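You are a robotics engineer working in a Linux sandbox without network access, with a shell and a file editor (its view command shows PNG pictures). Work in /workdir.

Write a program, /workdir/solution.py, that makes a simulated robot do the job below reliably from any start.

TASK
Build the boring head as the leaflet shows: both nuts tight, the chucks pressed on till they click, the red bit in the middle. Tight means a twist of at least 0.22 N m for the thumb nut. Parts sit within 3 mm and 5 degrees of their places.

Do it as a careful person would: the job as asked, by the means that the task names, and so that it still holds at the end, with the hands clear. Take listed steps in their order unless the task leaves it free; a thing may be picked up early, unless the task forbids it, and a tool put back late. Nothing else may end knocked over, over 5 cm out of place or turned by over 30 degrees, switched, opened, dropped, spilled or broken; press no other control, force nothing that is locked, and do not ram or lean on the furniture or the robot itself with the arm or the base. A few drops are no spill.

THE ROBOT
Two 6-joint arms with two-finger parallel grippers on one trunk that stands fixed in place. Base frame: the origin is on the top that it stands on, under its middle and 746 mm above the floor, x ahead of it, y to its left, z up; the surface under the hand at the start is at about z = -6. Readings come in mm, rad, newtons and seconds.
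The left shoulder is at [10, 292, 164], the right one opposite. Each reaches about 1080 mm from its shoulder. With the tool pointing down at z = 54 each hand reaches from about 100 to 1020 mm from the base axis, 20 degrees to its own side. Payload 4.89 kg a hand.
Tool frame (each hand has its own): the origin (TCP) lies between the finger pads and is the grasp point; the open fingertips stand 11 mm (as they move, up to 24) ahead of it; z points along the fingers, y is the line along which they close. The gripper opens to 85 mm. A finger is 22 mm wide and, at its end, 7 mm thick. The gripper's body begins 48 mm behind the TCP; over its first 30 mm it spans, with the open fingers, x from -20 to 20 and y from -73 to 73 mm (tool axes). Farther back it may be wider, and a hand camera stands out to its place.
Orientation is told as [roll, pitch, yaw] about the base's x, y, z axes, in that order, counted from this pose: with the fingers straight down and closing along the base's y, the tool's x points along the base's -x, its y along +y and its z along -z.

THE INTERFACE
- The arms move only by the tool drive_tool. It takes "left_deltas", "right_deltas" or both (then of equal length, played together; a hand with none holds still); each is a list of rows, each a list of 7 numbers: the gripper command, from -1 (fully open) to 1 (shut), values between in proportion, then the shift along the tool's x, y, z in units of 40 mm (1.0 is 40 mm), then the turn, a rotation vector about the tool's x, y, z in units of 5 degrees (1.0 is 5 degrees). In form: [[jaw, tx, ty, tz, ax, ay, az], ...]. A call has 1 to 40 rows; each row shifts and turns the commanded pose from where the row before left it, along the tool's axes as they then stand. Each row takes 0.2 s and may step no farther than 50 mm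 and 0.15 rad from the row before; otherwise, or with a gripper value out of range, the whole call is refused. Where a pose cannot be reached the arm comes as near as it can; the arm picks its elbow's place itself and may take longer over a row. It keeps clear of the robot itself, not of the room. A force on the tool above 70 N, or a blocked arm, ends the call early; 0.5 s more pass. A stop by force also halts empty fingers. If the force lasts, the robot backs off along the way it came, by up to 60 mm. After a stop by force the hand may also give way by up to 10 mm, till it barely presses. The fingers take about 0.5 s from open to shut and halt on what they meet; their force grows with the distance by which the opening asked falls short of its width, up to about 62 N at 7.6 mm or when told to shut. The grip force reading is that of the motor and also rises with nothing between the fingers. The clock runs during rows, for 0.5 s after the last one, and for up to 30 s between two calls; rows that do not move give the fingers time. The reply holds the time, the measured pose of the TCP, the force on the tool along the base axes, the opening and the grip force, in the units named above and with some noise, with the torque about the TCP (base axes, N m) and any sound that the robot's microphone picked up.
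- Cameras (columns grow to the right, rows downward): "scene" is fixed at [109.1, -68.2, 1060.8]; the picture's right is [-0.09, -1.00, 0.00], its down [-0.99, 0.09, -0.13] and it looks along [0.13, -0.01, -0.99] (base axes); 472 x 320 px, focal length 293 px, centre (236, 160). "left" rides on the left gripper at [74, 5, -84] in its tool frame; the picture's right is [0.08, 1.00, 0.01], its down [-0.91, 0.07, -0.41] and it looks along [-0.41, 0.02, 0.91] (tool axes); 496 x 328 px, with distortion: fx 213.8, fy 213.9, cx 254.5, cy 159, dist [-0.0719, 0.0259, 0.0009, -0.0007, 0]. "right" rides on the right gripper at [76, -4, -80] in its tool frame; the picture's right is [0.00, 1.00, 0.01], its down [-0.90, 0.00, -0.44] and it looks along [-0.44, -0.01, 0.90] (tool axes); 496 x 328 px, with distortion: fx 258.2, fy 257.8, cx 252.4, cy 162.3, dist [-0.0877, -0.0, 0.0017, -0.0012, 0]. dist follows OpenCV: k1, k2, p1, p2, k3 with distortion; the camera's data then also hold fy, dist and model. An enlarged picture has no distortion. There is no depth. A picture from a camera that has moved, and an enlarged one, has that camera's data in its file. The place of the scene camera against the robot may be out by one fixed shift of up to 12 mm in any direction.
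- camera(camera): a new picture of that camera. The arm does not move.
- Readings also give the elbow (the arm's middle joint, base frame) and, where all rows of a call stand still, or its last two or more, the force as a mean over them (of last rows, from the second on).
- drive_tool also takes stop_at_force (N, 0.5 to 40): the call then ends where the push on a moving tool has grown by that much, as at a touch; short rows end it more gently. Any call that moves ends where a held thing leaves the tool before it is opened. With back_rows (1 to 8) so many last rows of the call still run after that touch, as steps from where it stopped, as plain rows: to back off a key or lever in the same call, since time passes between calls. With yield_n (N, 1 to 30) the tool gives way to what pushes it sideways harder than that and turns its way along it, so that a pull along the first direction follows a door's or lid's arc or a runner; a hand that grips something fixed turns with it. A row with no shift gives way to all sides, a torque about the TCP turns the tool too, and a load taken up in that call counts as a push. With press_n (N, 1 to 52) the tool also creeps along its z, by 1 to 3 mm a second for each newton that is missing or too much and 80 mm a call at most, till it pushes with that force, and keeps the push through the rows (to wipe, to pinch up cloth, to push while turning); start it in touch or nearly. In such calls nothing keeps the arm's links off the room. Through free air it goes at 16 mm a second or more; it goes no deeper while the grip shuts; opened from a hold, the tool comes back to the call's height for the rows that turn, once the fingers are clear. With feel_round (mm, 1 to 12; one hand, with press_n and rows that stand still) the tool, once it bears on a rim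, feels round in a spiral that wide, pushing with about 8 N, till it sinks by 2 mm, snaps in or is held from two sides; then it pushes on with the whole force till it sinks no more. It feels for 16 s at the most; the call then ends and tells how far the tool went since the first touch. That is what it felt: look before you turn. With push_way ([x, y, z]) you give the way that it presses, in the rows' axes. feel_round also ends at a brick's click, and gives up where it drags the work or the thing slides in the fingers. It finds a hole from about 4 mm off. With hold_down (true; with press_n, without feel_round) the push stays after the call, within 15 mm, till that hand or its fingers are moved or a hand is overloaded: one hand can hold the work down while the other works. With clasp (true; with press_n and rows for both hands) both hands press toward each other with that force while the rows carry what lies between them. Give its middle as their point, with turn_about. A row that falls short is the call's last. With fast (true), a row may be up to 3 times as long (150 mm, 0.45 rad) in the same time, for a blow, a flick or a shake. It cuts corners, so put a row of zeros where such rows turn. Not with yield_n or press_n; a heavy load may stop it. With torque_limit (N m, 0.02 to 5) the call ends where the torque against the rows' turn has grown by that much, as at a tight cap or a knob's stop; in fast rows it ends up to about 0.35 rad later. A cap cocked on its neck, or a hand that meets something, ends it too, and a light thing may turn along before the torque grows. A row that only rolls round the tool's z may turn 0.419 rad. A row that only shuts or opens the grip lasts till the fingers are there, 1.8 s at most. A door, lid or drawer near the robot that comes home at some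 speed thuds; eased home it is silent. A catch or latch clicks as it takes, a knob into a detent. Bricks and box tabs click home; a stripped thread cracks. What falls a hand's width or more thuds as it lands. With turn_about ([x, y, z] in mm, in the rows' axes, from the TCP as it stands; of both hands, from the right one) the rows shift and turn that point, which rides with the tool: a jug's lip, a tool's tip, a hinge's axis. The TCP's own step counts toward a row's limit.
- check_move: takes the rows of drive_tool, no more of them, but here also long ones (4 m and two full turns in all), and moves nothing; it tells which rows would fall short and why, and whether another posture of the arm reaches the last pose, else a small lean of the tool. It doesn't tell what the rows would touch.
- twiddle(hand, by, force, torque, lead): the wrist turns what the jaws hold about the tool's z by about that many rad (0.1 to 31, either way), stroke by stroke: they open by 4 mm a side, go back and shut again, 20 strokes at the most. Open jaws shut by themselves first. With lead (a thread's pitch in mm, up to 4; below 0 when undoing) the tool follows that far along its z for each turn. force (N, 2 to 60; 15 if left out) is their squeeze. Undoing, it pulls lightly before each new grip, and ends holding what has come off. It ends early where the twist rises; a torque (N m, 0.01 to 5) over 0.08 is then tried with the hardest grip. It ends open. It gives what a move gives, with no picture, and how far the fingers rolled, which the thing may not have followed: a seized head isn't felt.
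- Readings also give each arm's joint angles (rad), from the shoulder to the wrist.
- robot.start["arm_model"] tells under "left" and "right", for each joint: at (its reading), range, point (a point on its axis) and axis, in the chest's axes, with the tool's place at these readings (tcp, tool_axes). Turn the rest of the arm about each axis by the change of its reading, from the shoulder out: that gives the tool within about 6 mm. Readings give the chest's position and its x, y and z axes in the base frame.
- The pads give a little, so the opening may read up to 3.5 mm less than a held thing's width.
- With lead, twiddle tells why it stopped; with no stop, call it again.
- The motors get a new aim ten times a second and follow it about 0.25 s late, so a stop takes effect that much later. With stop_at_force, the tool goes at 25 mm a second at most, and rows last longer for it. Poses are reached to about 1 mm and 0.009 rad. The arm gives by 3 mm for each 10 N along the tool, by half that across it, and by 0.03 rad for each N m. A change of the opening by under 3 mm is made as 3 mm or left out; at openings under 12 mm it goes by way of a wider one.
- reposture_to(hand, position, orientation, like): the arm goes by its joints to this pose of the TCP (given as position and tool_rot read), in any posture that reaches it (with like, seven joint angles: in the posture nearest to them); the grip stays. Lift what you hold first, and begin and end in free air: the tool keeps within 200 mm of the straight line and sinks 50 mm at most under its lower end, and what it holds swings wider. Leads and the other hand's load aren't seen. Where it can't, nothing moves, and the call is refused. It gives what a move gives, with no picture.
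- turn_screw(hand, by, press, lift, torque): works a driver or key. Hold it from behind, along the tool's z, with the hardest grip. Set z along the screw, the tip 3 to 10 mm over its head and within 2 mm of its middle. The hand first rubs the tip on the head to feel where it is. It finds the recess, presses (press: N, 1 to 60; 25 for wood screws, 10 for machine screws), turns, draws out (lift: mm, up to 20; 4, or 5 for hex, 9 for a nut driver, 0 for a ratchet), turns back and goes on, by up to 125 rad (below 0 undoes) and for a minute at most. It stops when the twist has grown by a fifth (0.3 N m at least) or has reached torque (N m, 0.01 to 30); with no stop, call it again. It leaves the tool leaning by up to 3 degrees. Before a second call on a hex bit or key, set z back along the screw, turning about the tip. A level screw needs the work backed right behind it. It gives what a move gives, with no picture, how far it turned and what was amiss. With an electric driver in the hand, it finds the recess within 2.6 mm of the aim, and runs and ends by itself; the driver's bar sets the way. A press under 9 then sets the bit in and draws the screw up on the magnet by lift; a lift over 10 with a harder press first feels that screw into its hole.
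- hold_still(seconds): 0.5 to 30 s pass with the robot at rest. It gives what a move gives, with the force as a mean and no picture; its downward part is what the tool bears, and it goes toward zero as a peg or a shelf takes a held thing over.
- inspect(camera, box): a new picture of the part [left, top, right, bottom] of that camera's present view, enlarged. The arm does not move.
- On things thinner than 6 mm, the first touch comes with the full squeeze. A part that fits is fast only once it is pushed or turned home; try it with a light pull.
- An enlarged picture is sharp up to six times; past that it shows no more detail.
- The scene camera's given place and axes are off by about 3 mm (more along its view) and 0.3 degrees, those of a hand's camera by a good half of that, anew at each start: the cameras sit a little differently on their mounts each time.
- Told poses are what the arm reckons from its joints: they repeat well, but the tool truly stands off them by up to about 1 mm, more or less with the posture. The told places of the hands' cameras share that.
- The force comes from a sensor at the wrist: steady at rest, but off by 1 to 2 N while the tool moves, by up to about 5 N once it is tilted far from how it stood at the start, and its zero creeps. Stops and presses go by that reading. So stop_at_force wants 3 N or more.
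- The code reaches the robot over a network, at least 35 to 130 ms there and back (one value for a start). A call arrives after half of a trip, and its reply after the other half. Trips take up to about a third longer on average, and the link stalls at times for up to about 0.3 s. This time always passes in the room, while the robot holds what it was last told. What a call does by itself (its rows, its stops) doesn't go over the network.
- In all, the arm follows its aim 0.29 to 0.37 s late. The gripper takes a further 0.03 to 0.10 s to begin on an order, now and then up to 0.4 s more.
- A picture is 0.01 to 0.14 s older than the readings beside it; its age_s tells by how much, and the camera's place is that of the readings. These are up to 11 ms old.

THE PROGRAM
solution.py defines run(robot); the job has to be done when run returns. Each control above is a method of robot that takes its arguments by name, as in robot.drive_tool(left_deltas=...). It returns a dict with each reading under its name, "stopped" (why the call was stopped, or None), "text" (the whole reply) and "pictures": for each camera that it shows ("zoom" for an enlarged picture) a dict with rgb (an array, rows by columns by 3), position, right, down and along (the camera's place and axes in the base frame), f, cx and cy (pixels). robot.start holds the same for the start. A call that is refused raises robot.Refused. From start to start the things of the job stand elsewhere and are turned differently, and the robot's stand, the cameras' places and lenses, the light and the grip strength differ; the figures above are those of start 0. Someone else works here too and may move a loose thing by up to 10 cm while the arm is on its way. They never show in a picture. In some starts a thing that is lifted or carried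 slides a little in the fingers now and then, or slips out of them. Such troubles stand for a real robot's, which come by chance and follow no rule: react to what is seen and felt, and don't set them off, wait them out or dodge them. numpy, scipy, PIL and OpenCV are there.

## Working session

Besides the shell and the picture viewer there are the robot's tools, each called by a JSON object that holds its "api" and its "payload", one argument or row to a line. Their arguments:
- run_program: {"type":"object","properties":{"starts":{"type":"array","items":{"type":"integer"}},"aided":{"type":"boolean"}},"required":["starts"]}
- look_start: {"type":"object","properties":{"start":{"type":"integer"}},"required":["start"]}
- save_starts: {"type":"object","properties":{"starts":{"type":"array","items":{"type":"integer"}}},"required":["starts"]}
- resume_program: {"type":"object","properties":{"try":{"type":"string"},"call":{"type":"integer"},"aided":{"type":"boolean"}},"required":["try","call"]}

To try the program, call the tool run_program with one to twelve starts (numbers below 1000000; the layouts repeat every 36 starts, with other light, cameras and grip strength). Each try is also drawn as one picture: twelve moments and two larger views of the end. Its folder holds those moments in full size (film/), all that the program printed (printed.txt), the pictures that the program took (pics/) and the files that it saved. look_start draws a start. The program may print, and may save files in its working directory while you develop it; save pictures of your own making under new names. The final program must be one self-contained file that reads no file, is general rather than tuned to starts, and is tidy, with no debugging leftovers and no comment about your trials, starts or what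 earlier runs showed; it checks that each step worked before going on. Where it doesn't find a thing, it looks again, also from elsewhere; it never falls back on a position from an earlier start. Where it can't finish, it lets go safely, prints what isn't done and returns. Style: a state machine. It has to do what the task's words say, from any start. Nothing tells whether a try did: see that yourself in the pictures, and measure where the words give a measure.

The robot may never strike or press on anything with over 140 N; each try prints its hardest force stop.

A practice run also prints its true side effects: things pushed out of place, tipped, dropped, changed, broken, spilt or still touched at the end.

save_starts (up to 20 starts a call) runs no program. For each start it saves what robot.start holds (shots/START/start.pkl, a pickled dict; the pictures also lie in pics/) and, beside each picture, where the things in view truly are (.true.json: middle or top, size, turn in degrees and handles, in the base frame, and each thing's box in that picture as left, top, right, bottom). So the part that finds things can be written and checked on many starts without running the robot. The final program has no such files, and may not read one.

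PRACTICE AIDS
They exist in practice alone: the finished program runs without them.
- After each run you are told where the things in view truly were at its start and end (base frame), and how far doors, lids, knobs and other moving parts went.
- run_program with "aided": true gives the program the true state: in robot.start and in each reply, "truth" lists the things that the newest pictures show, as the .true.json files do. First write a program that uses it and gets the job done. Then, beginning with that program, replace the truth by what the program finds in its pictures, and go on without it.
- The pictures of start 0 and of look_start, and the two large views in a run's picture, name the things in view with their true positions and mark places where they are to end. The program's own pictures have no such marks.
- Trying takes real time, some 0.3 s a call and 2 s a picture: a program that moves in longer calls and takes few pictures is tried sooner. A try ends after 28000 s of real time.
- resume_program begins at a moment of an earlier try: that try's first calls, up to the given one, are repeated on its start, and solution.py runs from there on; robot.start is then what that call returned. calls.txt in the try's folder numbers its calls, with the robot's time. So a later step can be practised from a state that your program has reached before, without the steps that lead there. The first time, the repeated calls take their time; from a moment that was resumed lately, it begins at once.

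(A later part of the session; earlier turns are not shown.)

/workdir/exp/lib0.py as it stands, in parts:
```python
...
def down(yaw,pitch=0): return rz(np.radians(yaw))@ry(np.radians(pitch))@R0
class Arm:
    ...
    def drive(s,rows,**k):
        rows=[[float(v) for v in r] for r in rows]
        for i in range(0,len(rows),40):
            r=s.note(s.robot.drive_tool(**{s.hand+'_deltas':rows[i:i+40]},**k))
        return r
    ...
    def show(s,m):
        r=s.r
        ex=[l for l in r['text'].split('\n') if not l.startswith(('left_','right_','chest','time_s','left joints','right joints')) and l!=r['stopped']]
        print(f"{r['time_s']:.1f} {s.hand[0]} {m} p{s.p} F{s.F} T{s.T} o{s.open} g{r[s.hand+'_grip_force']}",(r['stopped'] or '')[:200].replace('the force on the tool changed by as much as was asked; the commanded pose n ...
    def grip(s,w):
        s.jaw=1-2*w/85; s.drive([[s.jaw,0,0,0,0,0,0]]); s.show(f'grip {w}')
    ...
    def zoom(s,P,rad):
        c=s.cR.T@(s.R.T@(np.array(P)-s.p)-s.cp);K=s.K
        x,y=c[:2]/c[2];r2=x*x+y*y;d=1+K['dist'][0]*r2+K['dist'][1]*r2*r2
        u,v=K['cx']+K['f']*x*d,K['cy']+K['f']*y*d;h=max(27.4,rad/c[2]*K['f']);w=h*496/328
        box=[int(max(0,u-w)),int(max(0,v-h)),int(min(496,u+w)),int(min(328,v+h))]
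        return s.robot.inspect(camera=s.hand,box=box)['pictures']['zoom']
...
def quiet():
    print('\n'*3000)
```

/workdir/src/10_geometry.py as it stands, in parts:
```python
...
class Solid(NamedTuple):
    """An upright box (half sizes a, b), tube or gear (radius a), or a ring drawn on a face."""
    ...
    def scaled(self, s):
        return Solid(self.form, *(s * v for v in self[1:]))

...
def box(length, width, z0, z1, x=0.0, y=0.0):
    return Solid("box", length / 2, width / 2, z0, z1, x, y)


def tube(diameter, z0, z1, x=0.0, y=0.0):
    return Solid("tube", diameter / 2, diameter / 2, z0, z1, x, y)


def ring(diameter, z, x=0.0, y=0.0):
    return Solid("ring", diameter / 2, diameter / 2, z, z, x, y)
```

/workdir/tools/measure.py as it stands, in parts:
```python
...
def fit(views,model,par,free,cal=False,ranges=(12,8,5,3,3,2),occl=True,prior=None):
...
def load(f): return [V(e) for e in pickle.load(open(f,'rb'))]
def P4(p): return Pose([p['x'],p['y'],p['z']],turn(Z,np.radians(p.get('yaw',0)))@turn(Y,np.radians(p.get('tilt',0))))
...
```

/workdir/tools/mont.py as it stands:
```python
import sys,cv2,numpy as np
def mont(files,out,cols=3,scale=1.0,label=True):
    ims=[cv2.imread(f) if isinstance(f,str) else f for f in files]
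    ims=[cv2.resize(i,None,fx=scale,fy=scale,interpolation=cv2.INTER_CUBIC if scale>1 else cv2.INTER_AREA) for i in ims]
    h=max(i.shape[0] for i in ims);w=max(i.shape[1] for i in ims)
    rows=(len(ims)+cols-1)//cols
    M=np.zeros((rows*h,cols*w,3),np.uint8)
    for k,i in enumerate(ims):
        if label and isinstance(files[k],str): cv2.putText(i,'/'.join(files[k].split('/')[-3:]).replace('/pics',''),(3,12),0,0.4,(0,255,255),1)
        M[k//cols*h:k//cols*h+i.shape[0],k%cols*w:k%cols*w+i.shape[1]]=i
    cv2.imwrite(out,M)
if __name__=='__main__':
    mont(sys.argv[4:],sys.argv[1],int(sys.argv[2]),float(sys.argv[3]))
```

View /workdir/out/a.png

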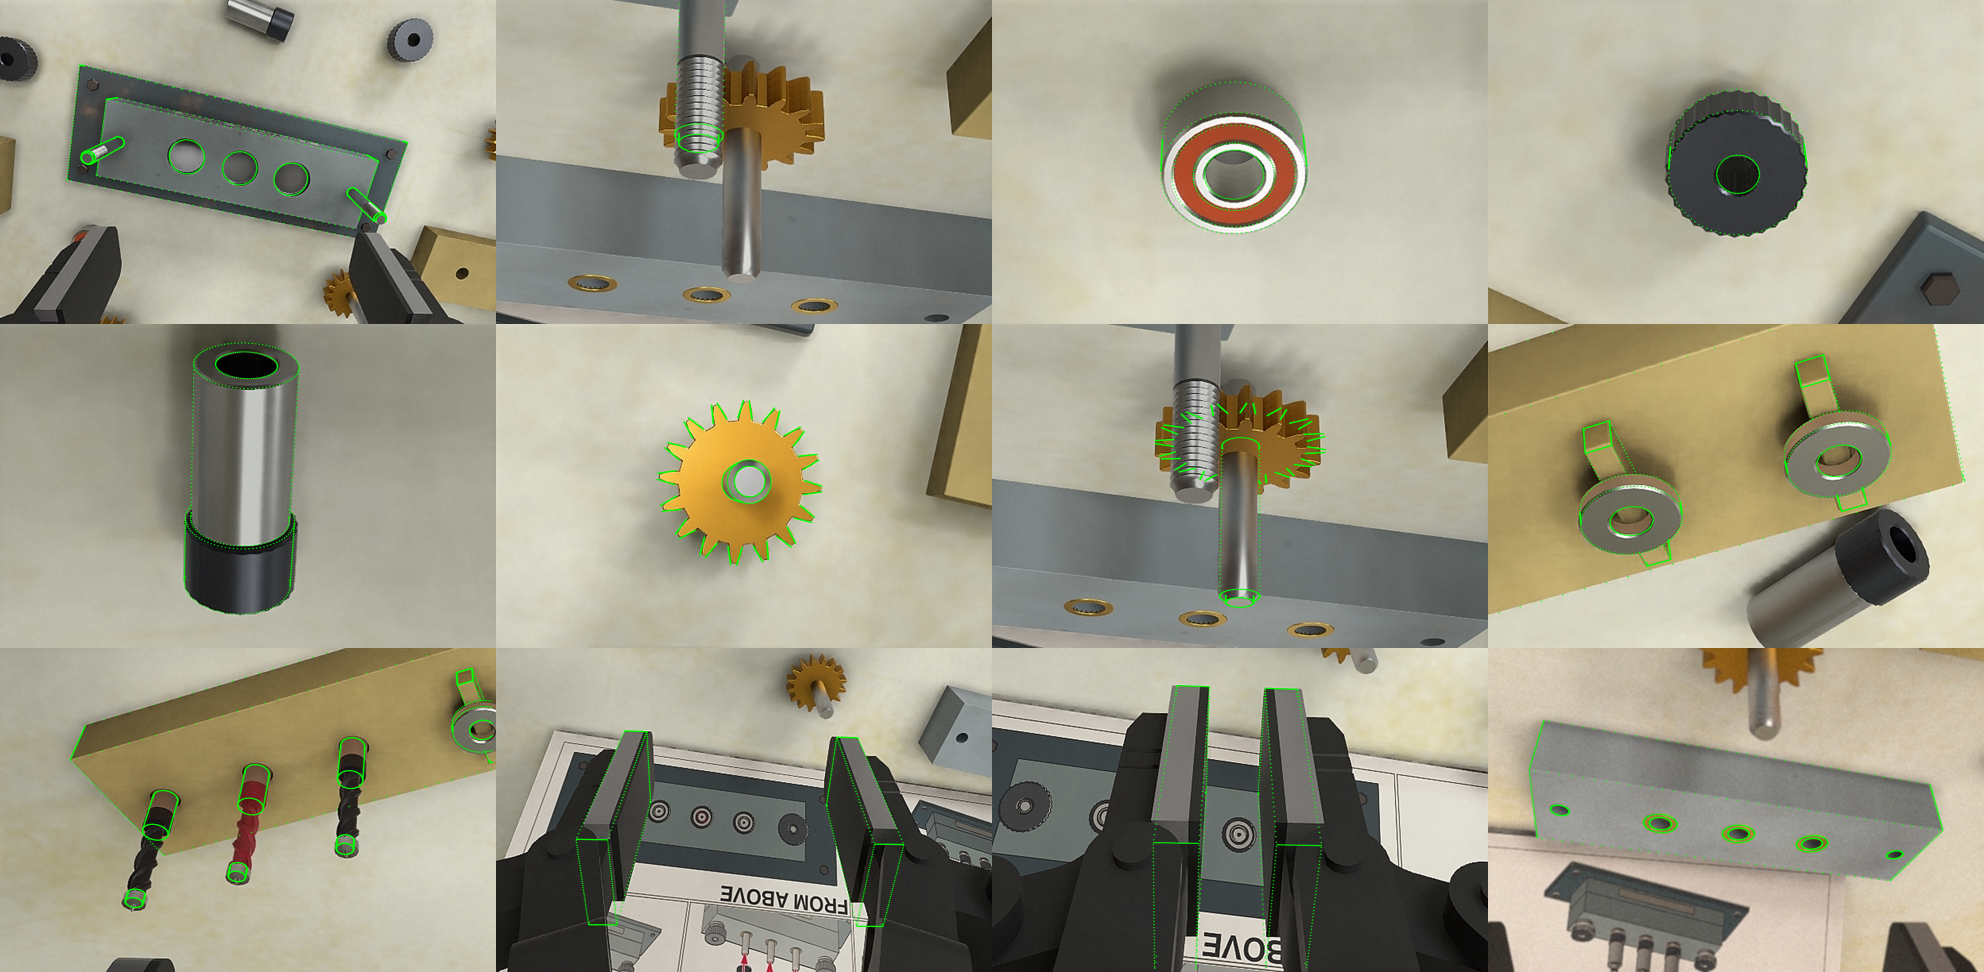

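```bash
cd /workdir; cat > tools/m3.py <<'E'
exec(open('tools/measure.py').read())
S=.95
def sc(f): return lambda p,v:(P4(p),[s.scaled(S) for s in f(p)])
out=[]
for st in (0,72,36):
  L=load(f'runs/005_start{st}/log.pkl');print('==',st)
  def allm(p,v):
    n=v.e['name']
    if n in('rack','washer','bits'): return P4(p),[s.scaled(S) for s in [box(220,60,-19.5,0)]+[ring(d,11,x) for x in(40,85) for d in(21.6,)]]
    if n=='spindle': return P4(dict(x=p['sx'],y=p['sy'],z=p['sz'],yaw=-2.1)),[Solid('gear',21.1,16.5,-9,0),tube(9.5,0,41.2),tube(6.6,40,42.7)]
    if n=='nut': return P4(dict(x=p['nx'],y=p['ny'],z=p['nz'])),[tube(27.6,-9.5,0),ring(8.5,0)]
    if n=='bearing': return P4(dict(x=p['bx'],y=p['by'],z=p['bz'])),[ring(21.2,0),ring(13.5,0)]
    return P4(dict(x=p['hx'],y=p['hy'],z=p['hz'],yaw=p['yaw'])),[box(247,85.5,-4.75,0)]
  p=dict(x=282,y=-370.4,z=12.3,yaw=79.55,sx=388,sy=-1,sz=10.8,nx=216.6,ny=-252,nz=9,bx=352.7,by=-212,bz=5,hx=282,hy=-95.6,hz=-1.5)
  p,ims=fit(L[:5]+L[9:17]+L[21:37],allm,p,list(p),cal=True,ranges=(14,14,10,8,5,3,3))
  for v in L[:41]:v.cal=L[0].cal
  housing=sc(lambda p:[box(p['L'],p['W'],-p['h'],0),box(p['PL'],p['PW'],-p['H'],-p['h'])]+[ring(p['d'],0,k*40) for k in(-1,0,1)]+[tube(p['sd'],0,p['sh']-1.4,k*p['sx']) for k in(-1,1)]+[tube(p['td'],p['sh']-3,p['sh'],k*p['sx']) for k in(-1,1)])
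  p=dict(x=p['hx'],y=p['hy'],z=22,yaw=79.6,L=200,W=56,h=24,H=30,PL=260,PW=90,d=26.8,sd=8,sh=50,sx=88,td=5.5)
  p,ims=fit(L[:9]+[L[24]],housing,p,list(p),ranges=(8,6,4,3,2))
  out+=[ims[0],ims[7],ims[9]]
  q,_=fit(L[5:9],sc(lambda p:[ring(p['d'],-p['dep'],k*40) for k in(-1,0,1)]),dict(p,dep=5),['dep'],ranges=(6,4,3))
  bearing=sc(lambda p:[tube(p['D'],-p['h'],-.7),ring(p['a'],0),ring(p['b'],0),ring(p['c'],-.7)])
  p=dict(x=353,y=-212,z=5,D=26,h=11.5,a=22,b=14.4,c=10.5)
  p,ims=fit(L[9:13],bearing,p,['x','y','z']);p,ims=fit(L[9:13],bearing,p,list(p),ranges=(4,3,2))
  nut=sc(lambda p:[tube(p['D'],-p['h'],0),ring(p['a'],0)])
  p=dict(x=217,y=-252,z=9,D=29,h=10,a=9)
  p,ims=fit(L[13:17],nut,p,list(p),ranges=(8,4,3,2))
  chuck=sc(lambda p:[tube(p['D'],-23,-23+p['a']),tube(p['d'],-23+p['a'],-23+p['L']),ring(p['b'],-23+p['L'])])
  p=dict(x=180,y=-86.5,z=3,yaw=-108,tilt=93,D=21,d=18,a=14,L=46,b=10.5)
  p,ims=fit(L[17:21],chuck,p,list(p),ranges=(8,4,3,2))
  rack=sc(lambda p:[box(p['L'],p['W'],-p['h'],0)]+[s for x in(p['w1'],p['w2']) for s in(box(p['rw'],p['rl'],0,p['rh'],x),tube(p['wd'],p['rh'],p['rh']+p['wh'],x),ring(p['wi'],p['rh']+p['wh'],x))]+[s for k in(-1,0,1) for s in(tube(p['bd'],0,p['bh'],p['b']+k*p['bp']),tube(p['td'],p['th']-3.5,p['th'],p['b']+k*p['bp']))])
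  p=dict(x=282,y=-370.4,z=12.3,yaw=79.6,L=220,W=60,h=19.5,w1=40,w2=85,rw=6,rl=40,rh=7,wd=22,wh=4,wi=9,bd=10,bh=16,b=-50,bp=40,td=8,th=51)
  p,ims=fit(L[25:37],rack,p,list(p),ranges=(8,4,3,2))
  def fing(p,v):
    w=v.e['open']+p['dw'];t=np.interp(w,[0,10,25,40,55,70,85],[23.8,24,23.8,22.3,19.9,16,10.7])+p['z']
    return v.tool,[box(p['W'],p['T'],t-p['L'],t,p['x'],p['y']+k*(w+p['T'])/2) for k in(-1,1)]
  p=dict(x=0,y=0,z=0,dw=0,W=22,T=6.5,L=37.5)
  p,ims=fit(L[37:41],fing,p,['x','y','z'],occl=False)
  p,ims=fit(L[37:41],fing,p,list(p),occl=False,ranges=(5,3,2));out+=[ims[2]]
mont(out,'out/a.png',4,.5)
E
python3 tools/m3.py
```

```text
== 0
{'x': 281.72, 'y': -370.48, 'z': 12.01, 'yaw': 79.57, 'sx': 388.36, 'sy': -1.49, 'sz': 9.56, 'nx': 216.36, 'ny': -252.15, 'nz': 8.41, 'bx': 352.64, 'by': -212.1, 'bz': 4.63, 'hx': 282.13, 'hy': -95.93, 'hz': -0.44} cal [ 2.56  1.77  1.33 -0.13 -0.37  0.03] score 0.64
{'x': 282.08, 'y': -95.82, 'z': 21.31, 'yaw': 79.4, 'L': 199.82, 'W': 55.73, 'h': 22.58, 'H': 28.16, 'PL': 259.82, 'PW': 89.81, 'd': 26.78, 'sd': 7.88, 'sh': 50.25, 'sx': 88.03, 'td': 6.35} cal  score 0.73
{'dep': 6.62} cal  score 0.62
{'x': 352.65, 'y': -212.04, 'z': 4.7} cal  score 0.62
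{'x': 352.61, 'y': -212.12, 'z': 4.73, 'D': 25.91, 'h': 11.69, 'a': 22.48, 'b': 13.81, 'c': 10.38} cal  score 0.71
{'x': 216.67, 'y': -252.14, 'z': 7.92, 'D': 29.24, 'h': 10.06, 'a': 8.74} cal  score 0.64
{'x': 179.88, 'y': -86.96, 'z': 2.86, 'yaw': -107.94, 'tilt': 91.64, 'D': 20.11, 'd': 17.74, 'a': 14.11, 'L': 45.62, 'b': 10.38} cal  score 0.63
{'x': 281.65, 'y': -370.4, 'z': 12.34, 'yaw': 79.54, 'L': 219.69, 'W': 59.86, 'h': 19.63, 'w1': 40.06, 'w2': 85.06, 'rw': 5.69, 'rl': 39.7, 'rh': 6.8, 'wd': 21.72, 'wh': 3.74, 'wi': 9.0, 'bd': 10.0, 'bh': 15.06, 'b': -49.89, 'bp': 40.05, 'td': 7.74, 'th': 51.02} cal  score 0.71
{'x': 0.75, 'y': -0.07, 'z': 0.44} cal  score 0.64
{'x': 0.5, 'y': -0.07, 'z': 0.91, 'dw': 0.17, 'W': 21.97, 'T': 6.58, 'L': 37.74} cal  score 0.65
== 72
{'x': 282.82, 'y': -370.12, 'z': 11.95, 'yaw': 79.54, 'sx': 388.55, 'sy': -0.64, 'sz': 11.22, 'nx': 217.15, 'ny': -251.92, 'nz': 8.26, 'bx': 353.29, 'by': -211.67, 'bz': 5.15, 'hx': 282.8, 'hy': -95.23, 'hz': -1.26} cal [-0.5   0.33 -3.79  0.41  0.87 -0.1 ] score 0.61
{'x': 282.65, 'y': -95.12, 'z': 22.45, 'yaw': 79.51, 'L': 199.46, 'W': 55.73, 'h': 24.96, 'H': 28.88, 'PL': 260.47, 'PW': 89.84, 'd': 26.34, 'sd': 7.61, 'sh': 49.28, 'sx': 87.87, 'td': 6.8} cal  score 0.66
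{'dep': 6.1} cal  score 0.53
{'x': 353.2, 'y': -211.65, 'z': 5.23} cal  score 0.61
{'x': 353.22, 'y': -211.66, 'z': 5.25, 'D': 25.85, 'h': 11.66, 'a': 22.26, 'b': 13.86, 'c': 10.19} cal  score 0.65
{'x': 217.33, 'y': -251.88, 'z': 7.79, 'D': 29.3, 'h': 9.74, 'a': 8.64} cal  score 0.64
{'x': 180.11, 'y': -86.89, 'z': 3.07, 'yaw': -107.82, 'tilt': 93.81, 'D': 20.45, 'd': 17.99, 'a': 13.41, 'L': 44.6, 'b': 10.25} cal  score 0.58
{'x': 282.61, 'y': -370.1, 'z': 12.09, 'yaw': 79.55, 'L': 219.88, 'W': 59.8, 'h': 19.23, 'w1': 40.25, 'w2': 85.09, 'rw': 5.78, 'rl': 39.59, 'rh': 7.13, 'wd': 21.69, 'wh': 3.94, 'wi': 8.84, 'bd': 9.77, 'bh': 15.56, 'b': -49.93, 'bp': 39.96, 'td': 7.57, 'th': 51.55} cal  score 0.66
{'x': -0.3, 'y': 0.11, 'z': 0.17} cal  score 0.54
{'x': -0.81, 'y': 0.1, 'z': 0.45, 'dw': 0.36, 'W': 21.68, 'T': 6.66, 'L': 37.05} cal  score 0.60
== 36
{'x': 282.04, 'y': -370.01, 'z': 11.78, 'yaw': 79.6, 'sx': 388.07, 'sy': -0.81, 'sz': 15.09, 'nx': 216.23, 'ny': -251.57, 'nz': 8.61, 'bx': 353.0, 'by': -211.48, 'bz': 4.39, 'hx': 282.11, 'hy': -95.12, 'hz': -0.85} cal [-0.53  1.08 -1.63 -0.26  0.09  0.08] score 0.69
{'x': 282.18, 'y': -95.38, 'z': 21.02, 'yaw': 79.53, 'L': 200.39, 'W': 56.02, 'h': 23.72, 'H': 34.4, 'PL': 261.1, 'PW': 90.33, 'd': 26.87, 'sd': 7.8, 'sh': 50.24, 'sx': 88.26, 'td': 6.44} cal  score 0.72
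{'dep': 6.68} cal  score 0.59
{'x': 352.94, 'y': -211.52, 'z': 4.48} cal  score 0.64
{'x': 352.92, 'y': -211.55, 'z': 4.54, 'D': 25.88, 'h': 11.79, 'a': 22.48, 'b': 13.84, 'c': 10.4} cal  score 0.71
{'x': 216.46, 'y': -251.75, 'z': 8.89, 'D': 28.66, 'h': 11.55, 'a': 9.5} cal  score 0.69
{'x': 179.86, 'y': -86.6, 'z': 2.68, 'yaw': -108.01, 'tilt': 93.51, 'D': 20.66, 'd': 17.96, 'a': 13.91, 'L': 45.18, 'b': 11.48} cal  score 0.63
{'x': 281.99, 'y': -369.92, 'z': 12.0, 'yaw': 79.52, 'L': 219.8, 'W': 59.88, 'h': 19.63, 'w1': 39.92, 'w2': 84.97, 'rw': 5.7, 'rl': 39.3, 'rh': 7.11, 'wd': 21.75, 'wh': 3.31, 'wi': 8.99, 'bd': 9.98, 'bh': 15.23, 'b': -50.03, 'bp': 40.02, 'td': 7.76, 'th': 51.2} cal  score 0.71
{'x': 0.51, 'y': -0.01, 'z': 0.3} cal  score 0.55
{'x': -0.04, 'y': -0.02, 'z': 1.18, 'dw': 0.3, 'W': 21.97, 'T': 6.62, 'L': 37.75} cal  score 0.55
```

View /workdir/out/a.png

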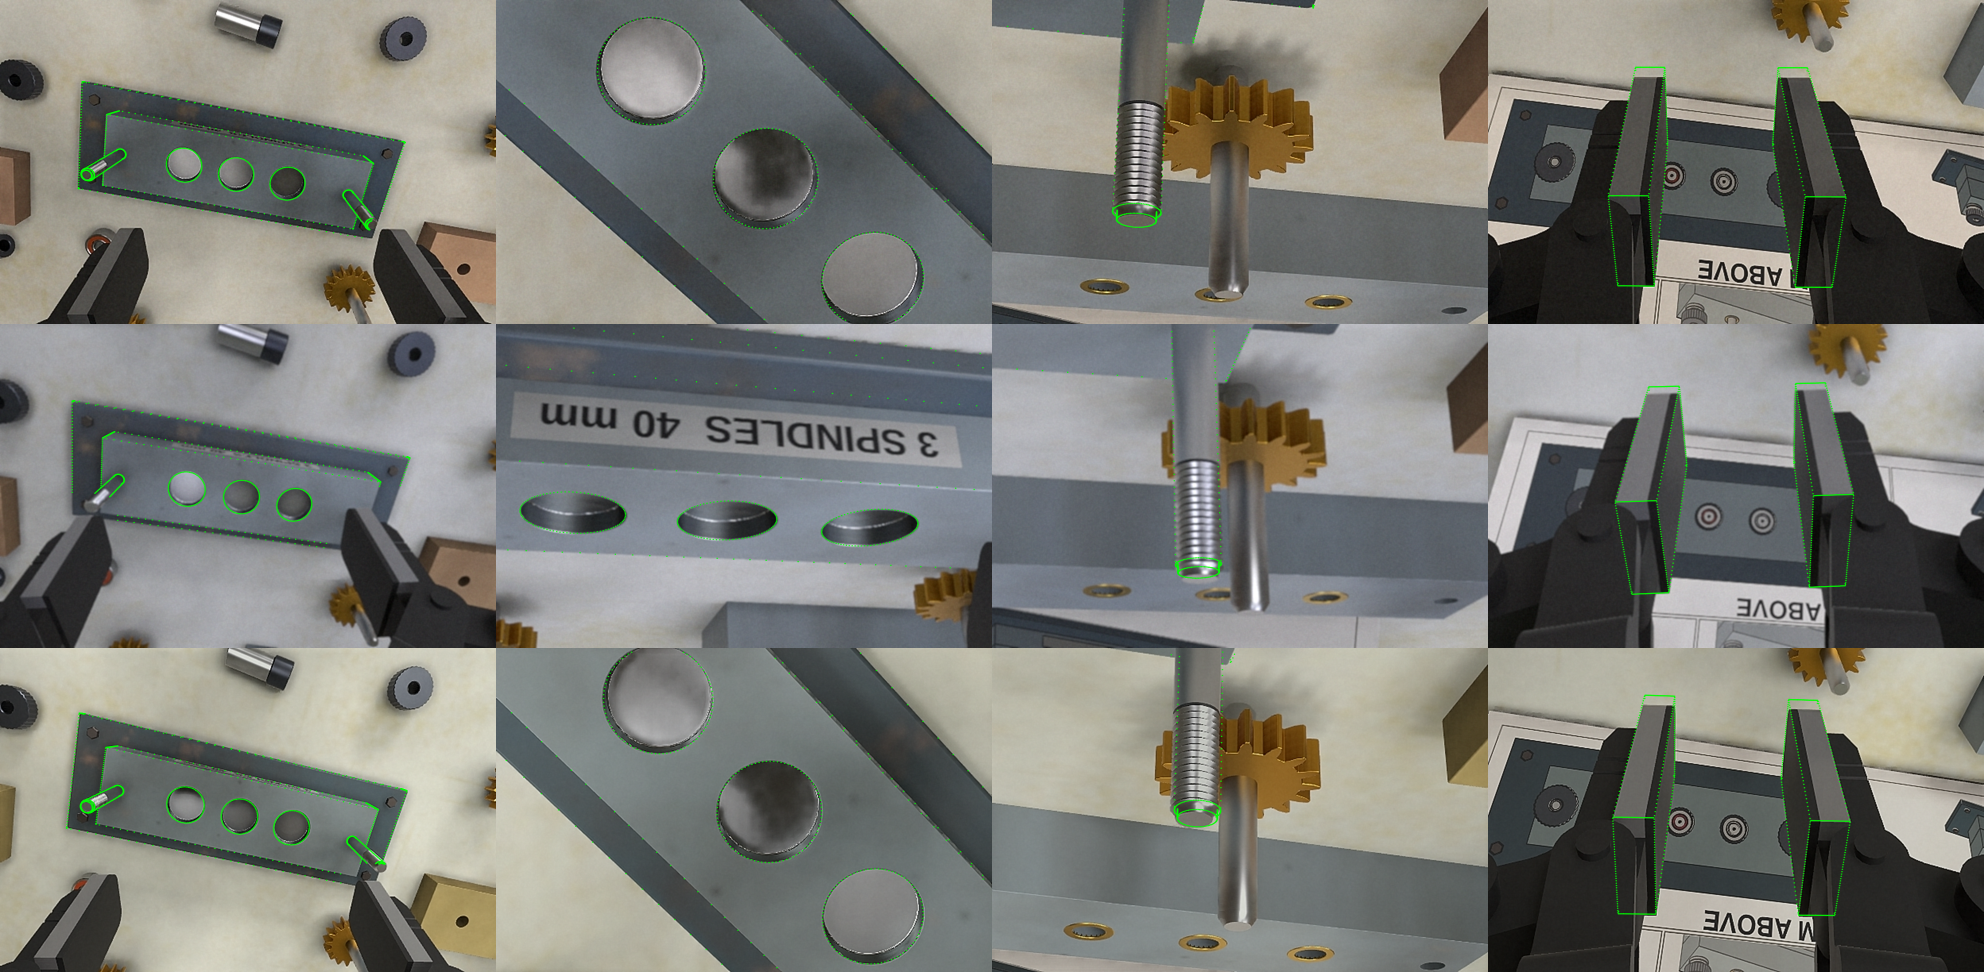

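```bash
cd /workdir; cat >> exp/lib0.py <<'E'
class Arm2(Arm):
    def __init__(s,*a):
        super().__init__(*a);s.sync()
    def sync(s): s.cp_,s.cR_=s.p.copy(),s.R.copy()
    def rows(s,p,R,step=45,ang=.14):
        rv=Rot.from_matrix(s.cR_.T@R).as_rotvec()
        n=int(max(1,np.ceil(np.linalg.norm(p-s.cp_)/step),np.ceil(np.linalg.norm(rv)/ang)))
        return [[s.jaw,*((s.cR_@Rot.from_rotvec(rv*i/n).as_matrix()).T@(p-s.cp_)/n/40),*(rv/n/np.radians(5))] for i in range(n)]
    def go(s,p=None,R=None,**k):
        p=s.cp_ if p is None else np.array(p,float);R=s.cR_ if R is None else R
        r=super().go(p,R,**k);s.cp_,s.cR_=p.copy(),R
        if r['stopped']: s.cp_[2]=s.p[2]
        if 'out of reach' in r['text']: s.sync()
        return r
    def press(s,n,rows=5,**k):
        s.drive([[s.jaw,0,0,0,0,0,0]]*rows,press_n=n,**k);s.show(f'press {n} {k}');s.cp_=s.p.copy()
    def truth(s,name,near):
        t=s.robot.camera(camera=s.hand).get('truth',[])
        print('   truth',[(x['centre'],x['yaw'],x['tilt']) for x in t if name in x['name'] and np.linalg.norm(np.array(x['centre'][:2])-near[:2])<25])
E
cat > exp/e3.py <<'E'
def run(robot):
    L=Arm2(robot,'left');R=Arm2(robot,'right')
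    rng=np.random.default_rng(0)
    L.go([380,450,330],down(0))
    R.go([380,-250,250],down(0))
    for i in range(6):
        p=np.array([282,-95,150])+rng.normal(size=3)*20
        R.go(p,down(-10));R.go(p-[0,0,10],step=[45,3][i%2]);R.go(p-[0,0,20],stop_at_force=5)
    S=.95;T=-6.3;H=np.array([282.2,-95.6,T+30*S]);ex=np.array([np.cos(np.radians(79.55)),np.sin(np.radians(79.55)),0]);Z=np.array([0,0,1.])
    b=np.array([352.8,-211.9,T])
    R.go(b+Z*90,down(-10),w=38);R.go(b+Z*(23.8+6.5),step=15);R.grip(21);R.go(b+Z*130);R.zoom(R.p-Z*22,25)
    for off in ([0,0,0],[0.6,0,0],[0,1,0],[1.5,0,0],[-1.5,-1.5,0]):
        print('off',off)
        R.go(H+off+Z*100);R.go(H+off+Z*38);R.zoom(R.p-Z*22,35);R.go(H+off+Z*20,step=2,stop_at_force=4)
        if R.p[2]>H[2]+27: R.press(10,feel_round=3)
        R.zoom(R.p-Z*22,35);R.truth('bearing',H)
        R.go(R.cp_+Z*20)
    quiet()
E
cat exp/lib0.py exp/e3.py > solution.py; cat > tools/last.sh <<'E'
cd /workdir; n=$(ls runs | tail -1 | cut -d_ -f1); for d in runs/${n}_*; do echo "== $d"; grep . $d/printed.txt | tail -n ${1:-200} | cut -c1-${2:-330}; done
E
```

```text
(no output)
```

{"api": "run_program", "payload": {
  "starts": [0],
  "aided": true
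}}

```text
start 0: the program ran to its end; ended at 101 s after 64 calls; force stops 0; side effects: bh bearing1 is still touched; picture: runs/006_start0/film.png
truly, at the start (base frame, mm): ball bearing middle [461.0, 129.0, -1.0], turned -87.0 degrees; geared spindle middle [256.0, 110.0, 24.0], turned 139.0 degrees; ball bearing middle [353.0, -212.0, -1.0], turned 156.0 degrees; geared spindle middle [388.0, -1.0, 24.0], turned -2.0 degrees; ball bearing middle [383.0, 301.0, -1.0], turned -122.0 degrees; geared spindle middle [437.0, -196.0, 24.0], turned 36.0 degrees; gear cover middle [490.0, -6.0, 8.0], turned 77.0 degrees; quick chuck middle [143.0, -160.0, 3.0], turned -123.0 degrees; quick chuck middle [180.0, -86.0, 3.0], turned -108.0 degrees; quick chuck middle [359.0, -312.0, 3.0], turned -71.0 degrees; thumb nut middle [190.0, 21.0, 1.0], turned -137.0 degrees; thumb nut middle [217.0, -252.0, 1.0], turned -1.0 degrees; head leaflet middle [625.0, -177.0, 137.0], turned -99.0 degrees
truly, at the end (base frame, mm): ball bearing middle [461.0, 129.0, -1.0], turned -87.0 degrees; geared spindle middle [256.0, 110.0, 24.0], turned 139.0 degrees; ball bearing middle [281.0, -96.0, 46.0], turned 157.0 degrees; geared spindle middle [388.0, -1.0, 24.0], turned -2.0 degrees; ball bearing middle [383.0, 301.0, -1.0], turned -122.0 degrees; geared spindle middle [437.0, -196.0, 24.0], turned 36.0 degrees; gear cover middle [490.0, -6.0, 8.0], turned 77.0 degrees; thick washer middle [297.0, -291.0, 21.0], turned -100.0 degrees; quick chuck middle [143.0, -160.0, 3.0], turned -123.0 degrees; quick chuck middle [180.0, -86.0, 3.0], turned -108.0 degrees; quick chuck middle [359.0, -312.0, 3.0], turned -71.0 degrees; thumb nut middle [190.0, 21.0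, 1.0], turned -137.0 degrees; thumb nut middle [217.0, -252.0, 1.0], turned -1.0 degrees; head leaflet middle [625.0, -177.0, 137.0], turned -99.0 degrees
```

```bash
cd /workdir; bash tools/last.sh | sed 's/stopped in row.*TOUCH.*/TOUCH/; s/ T\[[^]]*\]//; s/  */ /g'
```

```text
== runs/006_start0
2.8 l go err [-0.2 0. -0.8] [0.23 0.11 0. ] p[379.8 450. 329.2] F[-0.3 0.1 -0.1] o85.2 g0.1 
4.5 r go err [0.6 0.2 0.2] [0.11 0.23 0.11] p[ 380.6 -249.8 250.2] F[ 0. -0.4 0.1] o85.2 g0.0 
6.3 r go err [-0.11 0.24 -0.31] [ 0.31 0.12 -0.2 ] p[284.4 -97.4 162.5] F[ 0. -0.1 -0.1] o85.2 g0.0 
7.3 r go err [-0.01 0.44 -0.11] [ 0.13 0.09 -0.2 ] p[284.5 -97.2 152.7] F[-0.2 0.1 0.4] o85.2 g0.0 
8.5 r go err [0.19 0.54 0.39] [ 0.13 0.09 -0.2 ] p[284.7 -97.1 143.2] F[-0.1 0. 0.2] o85.2 g0.1 
9.4 r go err [ 0.3 0.51 -0.03] [ 0.02 0.11 -0.2 ] p[ 284.4 -105.2 157.2] F[ 0.1 0.2 -0.2] o85.2 g0.1 
11.0 r go err [0.5 0.81 0.27] [ 0.02 0.11 -0.2 ] p[ 284.6 -104.9 147.5] F[-0.1 -0.1 0.4] o85.2 g0.1 
12.2 r go err [0.2 0.81 0.57] [ 0.02 0.11 -0.2 ] p[ 284.3 -104.9 137.8] F[-0.2 0.2 0.4] o85.2 g0.1 
13.2 r go err [ 0.62 0.86 -0.23] [ 0.19 0.08 -0.2 ] p[308.7 -75.2 135.7] F[ 0. -0.3 0.1] o85.2 g0.1 
14.2 r go err [1.02 0.56 0.47] [ 0.13 0.09 -0.2 ] p[309.1 -75.5 126.4] F[ 0.1 -0.3 0.1] o85.2 g0.1 
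15.3 r go err [0.82 0.56 0.47] [ 0.13 0.09 -0.2 ] p[308.9 -75.5 116.4] F[ 0.2 -0.1 0. ] o85.2 g0.0 
16.5 r go err [ 0.41 0.27 -0.03] [-0.08 0.19 -0.2 ] p[ 257.1 -107.2 150.8] F[-0.1 0. -0.1] o85.2 g0.1 
18.1 r go err [0.21 0.37 0.37] [ 0.02 0.11 -0.2 ] p[ 256.9 -107.1 141.2] F[ 0. -0.2 0.1] o85.2 g0.1 
19.3 r go err [0.51 0.77 0.57] [ 0.02 0.11 -0.2 ] p[ 257.2 -106.7 131.4] F[ 0.1 -0.1 0.3] o85.2 g0.2 
20.2 r go err [0.5 0.48 0.12] [ 0.14 0.15 -0.2 ] p[236. -98.9 125.2] F[ 0. -0.2 0. ] o85.2 g0.0 
21.2 r go err [ 0.5 0.48 -0.18] [ 0.13 0.09 -0.2 ] p[236. -98.9 114.9] F[0.1 0. 0.3] o85.2 g0.1 
22.4 r go err [0.4 0.58 0.32] [ 0.02 0.11 -0.2 ] p[235.9 -98.8 105.4] F[-0.1 -0.1 0.5] o85.2 g0.1 
23.6 r go err [0.75 0.19 0.43] [ 0.02 0.11 -0.2 ] p[ 268.1 -105.7 144.1] F[-0.1 -0.5 -0.3] o85.2 g0.1 
25.2 r go err [0.65 0.49 0.33] [ 0.02 0.11 -0.2 ] p[ 268. -105.4 134. ] F[ 0. -0.2 0.3] o85.2 g0.0 
26.3 r go err [0.65 0.49 0.63] [ 0.02 0.11 -0.2 ] p[ 268. -105.4 124.3] F[ 0.1 -0.1 0.1] o85.2 g0.1 
27.9 r go err [0. 0.3 0.3] [-0.13 -0.09 0.08] p[ 352.8 -211.6 84. ] F[-0.2 0. -0.3] o38.0 g0.0 
29.5 r go err [0.1 0.6 0.2] [0.02 0.11 0.08] p[ 352.9 -211.3 24.2] F[-0.2 -0.2 0.2] o38.0 g0.1 
30.7 r grip 21 p[ 352.8 -211.2 24.2] F[ 0. -0.2 0.2] o24.0 g17.9 
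32.0 r go err [-0.3 0.5 0.1] [0.03 0.17 0.08] p[ 352.5 -211.4 123.8] F[ 0.2 -0.2 -0.5] o24.0 g18.2 
off [0, 0, 0]
33.7 r go err [-0.1 1. 0.2] [0.26 0.13 0.08] p[282.1 -94.6 122.4] F[ 0.1 -0.1 -0.3] o24.0 g18.7 
34.9 r go err [0.7 0.2 0.2] [ 0.11 -0.02 0.08] p[282.9 -95.4 60.4] F[ 0. -0.1 0.2] o24.0 g17.2 
37.0 r go err [0.5 0.4 9.8] [0.13 0.09 0.08] p[282.7 -95.2 52. ] F[-0.3 -0.3 0.3] o24.0 g18.1 TOUCH
50.6 r press 10 {'feel_round': 3} p[283.5 -95.6 45.7] F[-0.4 -0.8 0.2] o23.6 g17.5 stopped in row 5 (right hand): it sank and bears again, or is held from two sides; the commanded pose is now the measured one ['the right tool went since the first touch: [0.9, -0.5, -5.9]']
 truth [([282.0, -95.0, 23.0], 156.0, 5)]
51.8 r go err [-0.3 -0.1 0. ] [ 0.06 -0.3 -0.6 ] p[283.2 -95.7 65.7] F[-0.4 -0.2 -0.2] o23.6 g18.3 
off [0.6, 0, 0]
53.0 r go err [ 0.4 -0.2 0.5] [ 0.06 -0.3 -0.6 ] p[283.2 -95.8 122.7] F[-0.2 -0.2 -0.4] o23.6 g18.7 
54.2 r go err [-0.6 -0.7 -0.3] [ 0.16 -0.43 -0.6 ] p[282.2 -96.3 59.9] F[0.2 0. 0. ] o23.6 g18.6 
56.4 r go err [-0.1 -0.2 7.9] [ 0.12 -0.31 -0.6 ] p[282.7 -95.8 50.1] F[ 0.2 0.2 -0.2] o23.6 g18.1 TOUCH
63.2 r press 10 {'feel_round': 3} p[283.2 -96.6 46.2] F[0.1 1.3 0.6] o24.0 g17.9 stopped in row 5 (right hand): it sank and bears again, or is held from two sides; the commanded pose is now the measured one ['the right tool went since the first touch: [0.4, -0.8, -2.1]']
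 truth [([282.0, -96.0, 24.0], 156.0, 4)]
64.5 r go err [ 0. 0.1 -0.1] [-0.57 -0.31 -1.17] p[283.2 -96.5 66.1] F[ 0.4 -0.2 -0.4] o24.0 g17.9 
off [0, 1, 0]
65.6 r go err [ 0.4 -0.9 -0.1] [-0.59 -0.42 -1.17] p[282.6 -95.5 122.1] F[ 0.1 0.1 -0.4] o24.0 g17.9 
66.8 r go err [-0.4 -0.4 0. ] [-0.48 -0.44 -1.17] p[281.8 -95. 60.2] F[-0.2 -0.3 -0.1] o24.0 g18.1 
68.9 r go err [ 0.3 -0.5 8.2] [-0.48 -0.44 -1.17] p[282.5 -95.1 50.4] F[ 0.2 -0.2 0.4] o24.0 g18.4 TOUCH
79.7 r press 10 {'feel_round': 3} p[283.1 -96.5 45.9] F[0.9 0.7 1. ] o24.0 g17.8 stopped in row 5 (right hand): it sank and bears again, or is held from two sides; the commanded pose is now the measured one ['the right tool went since the first touch: [0.1, -1.5, -3.8]']
 truth [([282.0, -96.0, 24.0], 157.0, 2)]
80.9 r go err [-0.3 0. 0. ] [-0.33 0.46 -2.04] p[282.8 -96.5 65.9] F[-0.1 -0.2 -0.2] o24.0 g18.3 
off [1.5, 0, 0]
82.1 r go err [-0.4 -0.7 0.4] [-0.33 0.46 -2.04] p[283.3 -96.3 122.6] F[-0.1 0.3 -0.3] o24.0 g18.1 
83.3 r go err [-0.3 -0.3 0.1] [-0.24 0.33 -2.04] p[283.4 -95.9 60.3] F[-0.1 -0.3 0. ] o24.0 g18.5 
85.7 r go err [-0.2 -0.5 5.8] [-0.24 0.33 -2.04] p[283.5 -96.1 48. ] F[ 0.3 -0.2 0.4] o24.0 g17.9 TOUCH
 truth [([282.0, -95.0, 26.0], 157.0, 2)]
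86.9 r go err [-0.7 -0.7 0. ] [-0.33 0.46 -1.98] p[283. -96.3 68. ] F[-0.2 0. -0.4] o24.0 g18.1 
off [-1.5, -1.5, 0]
88.1 r go err [-0.4 -1. -0.2] [-0.33 0.46 -1.98] p[280.3 -98.1 122. ] F[-0.2 -0.1 -0.5] o24.0 g17.9 
89.2 r go err [ 0.1 -0.4 0. ] [-0.29 0.34 -2.04] p[280.8 -97.5 60.2] F[-0.4 -0.4 0.1] o24.0 g17.7 
91.5 r go err [-0.2 -0.6 7.8] [-0.29 0.34 -2.04] p[280.5 -97.7 50. ] F[-0.1 0.1 0.7] o24.0 g18.2 TOUCH
99.6 r press 10 {'feel_round': 3} p[283. -96.4 46. ] F[-0.2 0.6 0.8] o24.0 g18.0 stopped in row 5 (right hand): it sank and bears again, or is held from two sides; the commanded pose is now the measured one ['the right tool went since the first touch: [2.4, 1.0, -3.6]']
 truth [([282.0, -96.0, 26.0], 157.0, 15)]
100.8 r go err [-0.4 -0.4 0.3] [-0.46 0.42 -1.92] p[282.6 -96.8 66.3] F[ 0. -0.2 -0.1] o24.0 g18.2 
```

```bash
cd /workdir; P=runs/006_start0/pics; python3 tools/mont.py out/a.png 4 0.9 $P/*zoom.png
cat > exp/e3.py <<'E'
def run(robot):
    L=Arm2(robot,'left');R=Arm2(robot,'right')
    L.go([380,450,330],down(0))
    R.go([380,-250,250],down(0))
    S=.95;T=-6.3;H=np.array([282.2,-95.6,T+30*S]);ex=np.array([np.cos(np.radians(79.55)),np.sin(np.radians(79.55)),0]);Z=np.array([0,0,1.])
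    b=np.array([352.8,-211.9,T]);D=down(-10)
    R.go(b+Z*90,D,w=38);R.go(b+Z*(23.8+3),step=15);R.grip(10);R.go(b+Z*130);R.zoom(R.p-Z*22,25)
    R.go(H+Z*100)
    for off in ([0,0,0],[0.6,0,0],[0,1,0],[1.5,0,0],[-1.5,-1.5,0]):
        print('off',off)
        R.go(H+off+Z*35,D,v=False);R.zoom(R.p-Z*22,35);R.go(H+off+Z*20,step=2,stop_at_force=4)
        if R.p[2]>H[2]+25: R.press(8,feel_round=3)
        R.zoom(R.p-Z*22,35);R.truth('bearing',H)
        R.sync();R.go(R.cp_+Z*20,D,v=False)
    quiet()
E
cat exp/lib0.py exp/e3.py > solution.py; sed -i 's/| cut -c1/| sed "s\/stopped in row.*TOUCH.*\/TOUCH\/; s\/  *\/ \/g; s\/; the commanded pose is now the measured one\/\/" | cut -c1/' tools/last.sh
```

```text
(no output)
```

View /workdir/out/a.png

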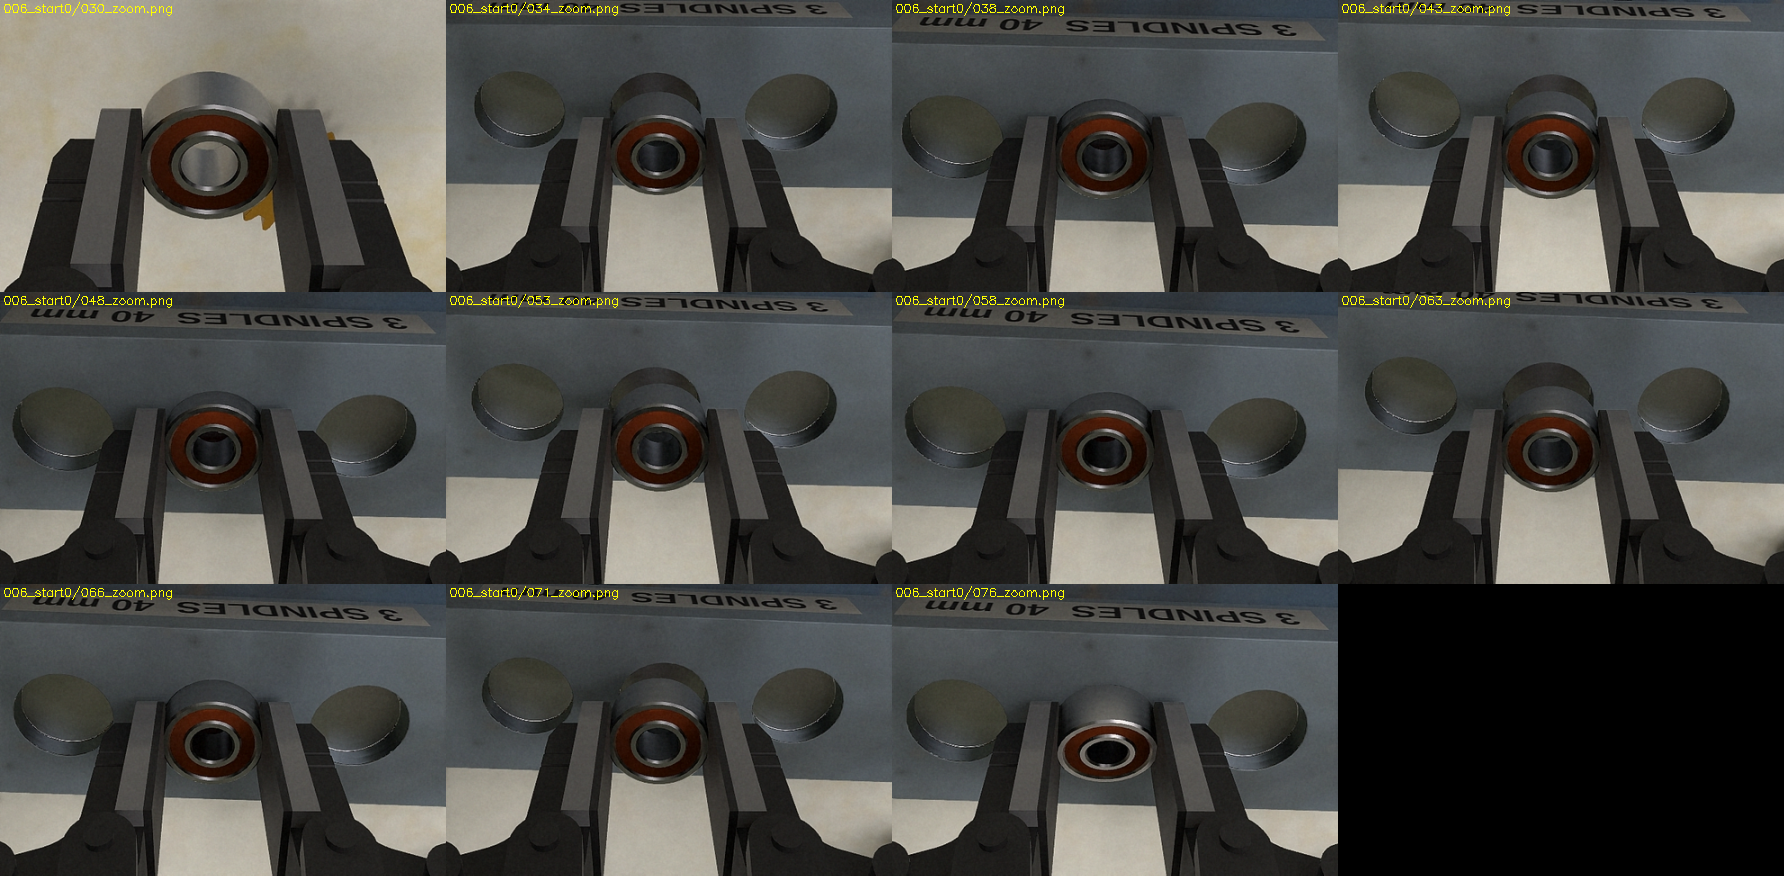

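{"api": "run_program", "payload": {
  "starts": [0],
  "aided": true
}}

```text
start 0: the program ran to its end; ended at 68 s after 42 calls; force stops 0; side effects: bh bearing1 is still touched; picture: runs/007_start0/film.png
truly, at the start (base frame, mm): ball bearing middle [461.0, 129.0, -1.0], turned -87.0 degrees; geared spindle middle [256.0, 110.0, 24.0], turned 139.0 degrees; ball bearing middle [353.0, -212.0, -1.0], turned 156.0 degrees; geared spindle middle [388.0, -1.0, 24.0], turned -2.0 degrees; ball bearing middle [383.0, 301.0, -1.0], turned -122.0 degrees; geared spindle middle [437.0, -196.0, 24.0], turned 36.0 degrees; gear cover middle [490.0, -6.0, 8.0], turned 77.0 degrees; quick chuck middle [143.0, -160.0, 3.0], turned -123.0 degrees; quick chuck middle [180.0, -86.0, 3.0], turned -108.0 degrees; quick chuck middle [359.0, -312.0, 3.0], turned -71.0 degrees; thumb nut middle [190.0, 21.0, 1.0], turned -137.0 degrees; thumb nut middle [217.0, -252.0, 1.0], turned -1.0 degrees; head leaflet middle [625.0, -177.0, 137.0], turned -99.0 degrees
truly, at the end (base frame, mm): ball bearing middle [461.0, 129.0, -1.0], turned -87.0 degrees; geared spindle middle [256.0, 110.0, 24.0], turned 139.0 degrees; ball bearing middle [283.0, -96.0, 46.0], turned 156.0 degrees; geared spindle middle [388.0, -1.0, 24.0], turned -2.0 degrees; ball bearing middle [383.0, 301.0, -1.0], turned -122.0 degrees; geared spindle middle [437.0, -196.0, 24.0], turned 36.0 degrees; gear cover middle [490.0, -6.0, 8.0], turned 77.0 degrees; thick washer middle [297.0, -291.0, 21.0], turned -100.0 degrees; quick chuck middle [143.0, -160.0, 3.0], turned -123.0 degrees; quick chuck middle [180.0, -86.0, 3.0], turned -108.0 degrees; quick chuck middle [359.0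, -312.0, 3.0], turned -71.0 degrees; thumb nut middle [190.0, 21.0, 1.0], turned -137.0 degrees; thumb nut middle [217.0, -252.0, 1.0], turned -1.0 degrees; head leaflet middle [625.0, -177.0, 137.0], turned -99.0 degrees
```

```bash
cd /workdir; bash tools/last.sh
```

```text
== runs/007_start0
2.8 l go err [-0.2 0. -0.8] [0.23 0.11 0. ] p[379.8 450. 329.2] F[-0.3 0.1 -0.1] T[-0.02 -0.05 -0.01] o85.2 g0.1 
4.5 r go err [0.6 0.2 0.2] [0.11 0.23 0.11] p[ 380.6 -249.8 250.2] F[ 0. -0.4 0.1] T[0.06 0. 0.01] o85.2 g0.0 
6.1 r go err [ 0.3 0.1 -0.2] [ 0.03 0.17 -0.09] p[ 353.1 -211.8 83.5] F[ 0.3 -0.1 0.1] T[0.01 0.05 0.01] o38.0 g0.0 
7.9 r go err [0.9 0.4 0. ] [-0.06 0.3 -0.09] p[ 353.7 -211.5 20.5] F[-0.1 -0.1 0.1] T[ 0.02 -0.02 0.01] o38.0 g0.1 
9.1 r grip 10 p[ 353.6 -211.5 20.2] F[ 0.1 -0.3 0.1] T[0.04 0.03 0.02] o24.0 g61.4 
10.4 r go err [ 0.4 0.3 -0.2] [-0.08 0.19 -0.09] p[ 353.2 -211.6 123.5] F[-0.1 -0.2 -0.2] T[ 0.03 -0.01 0. ] o24.0 g61.4 
12.1 r go err [ 0.8 0.5 -0.3] [-0.11 0.02 -0.09] p[283. -95.1 121.9] F[-0.4 -0.2 -0.3] T[ 0.02 -0.07 0. ] o24.0 g61.7 
off [0, 0, 0]
15.6 r go err [1. 0.3 5.7] [-0.11 0.02 -0.09] p[283.2 -95.3 47.9] F[-0.2 -0.7 0.2] T[ 0.06 -0.04 0.02] o24.0 g61.3 TOUCH
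22.4 r press 8 {'feel_round': 3} p[282.4 -95.6 45.9] F[ 0.7 -0.4 0.7] T[ 0.04 -0.03 0.01] o24.0 g61.2 stopped in row 5 (right hand): it sank and bears again, or is held from two sides ['the right tool went since the first touch: [-0.6, -0.1, -1.8]']
 truth [([282.0, -95.0, 25.0], 156.0, 1)]
off [0.6, 0, 0]
26.9 r go err [0. 0. 5.] [-0.25 -0.07 -0.09] p[282.8 -95.6 47.2] F[ 0. -0.1 0.5] T[ 0.02 -0.04 0.04] o24.0 g61.2 TOUCH
 truth [([282.0, -95.0, 26.0], 156.0, 1)]
off [0, 1, 0]
31.2 r go err [0. 0.3 6.3] [ 0.28 -0.05 -0.09] p[282.2 -94.3 48.5] F[ 0.3 -0.5 0.8] T[0.07 0.02 0. ] o24.0 g61.9 TOUCH
39.9 r press 8 {'feel_round': 3} p[283.3 -96.2 45.8] F[-0.3 1.2 0.8] T[ 0.01 -0.05 0.03] o24.0 g61.3 stopped in row 5 (right hand): it sank and bears again, or is held from two sides ['the right tool went since the first touch: [1.2, -1.8, -2.6]']
 truth [([283.0, -96.0, 25.0], 156.0, 1)]
off [1.5, 0, 0]
44.5 r go err [-0.5 0.2 5.7] [-0.05 -0.28 -0.09] p[283.2 -95.4 47.9] F[-0.3 -0.3 0.6] T[ 0.01 0. -0.01] o24.0 g61.7 TOUCH
50.4 r press 8 {'feel_round': 3} p[282.8 -96.3 45.9] F[0.8 0.2 1. ] T[ 0.05 -0.03 0. ] o24.0 g61.6 stopped in row 5 (right hand): it sank and bears again, or is held from two sides ['the right tool went since the first touch: [-0.6, -1.0, -1.9]']
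 truth [([282.0, -96.0, 25.0], 156.0, 1)]
off [-1.5, -1.5, 0]
54.7 r go err [-0.4 -0.2 6.5] [-0.26 0.16 -0.2 ] p[280.3 -97.3 48.7] F[ 0.3 -0.1 1. ] T[0.01 0.03 0.02] o24.0 g61.6 TOUCH
66.5 r press 8 {'feel_round': 3} p[283.4 -96.4 45.9] F[0. 1.3 0.9] T[ 0.05 -0.02 0.02] o24.0 g61.9 stopped in row 5 (right hand): it sank and bears again, or is held from two sides ['the right tool went since the first touch: [2.9, 0.9, -2.8]']
 truth [([283.0, -96.0, 25.0], 156.0, 1)]
```

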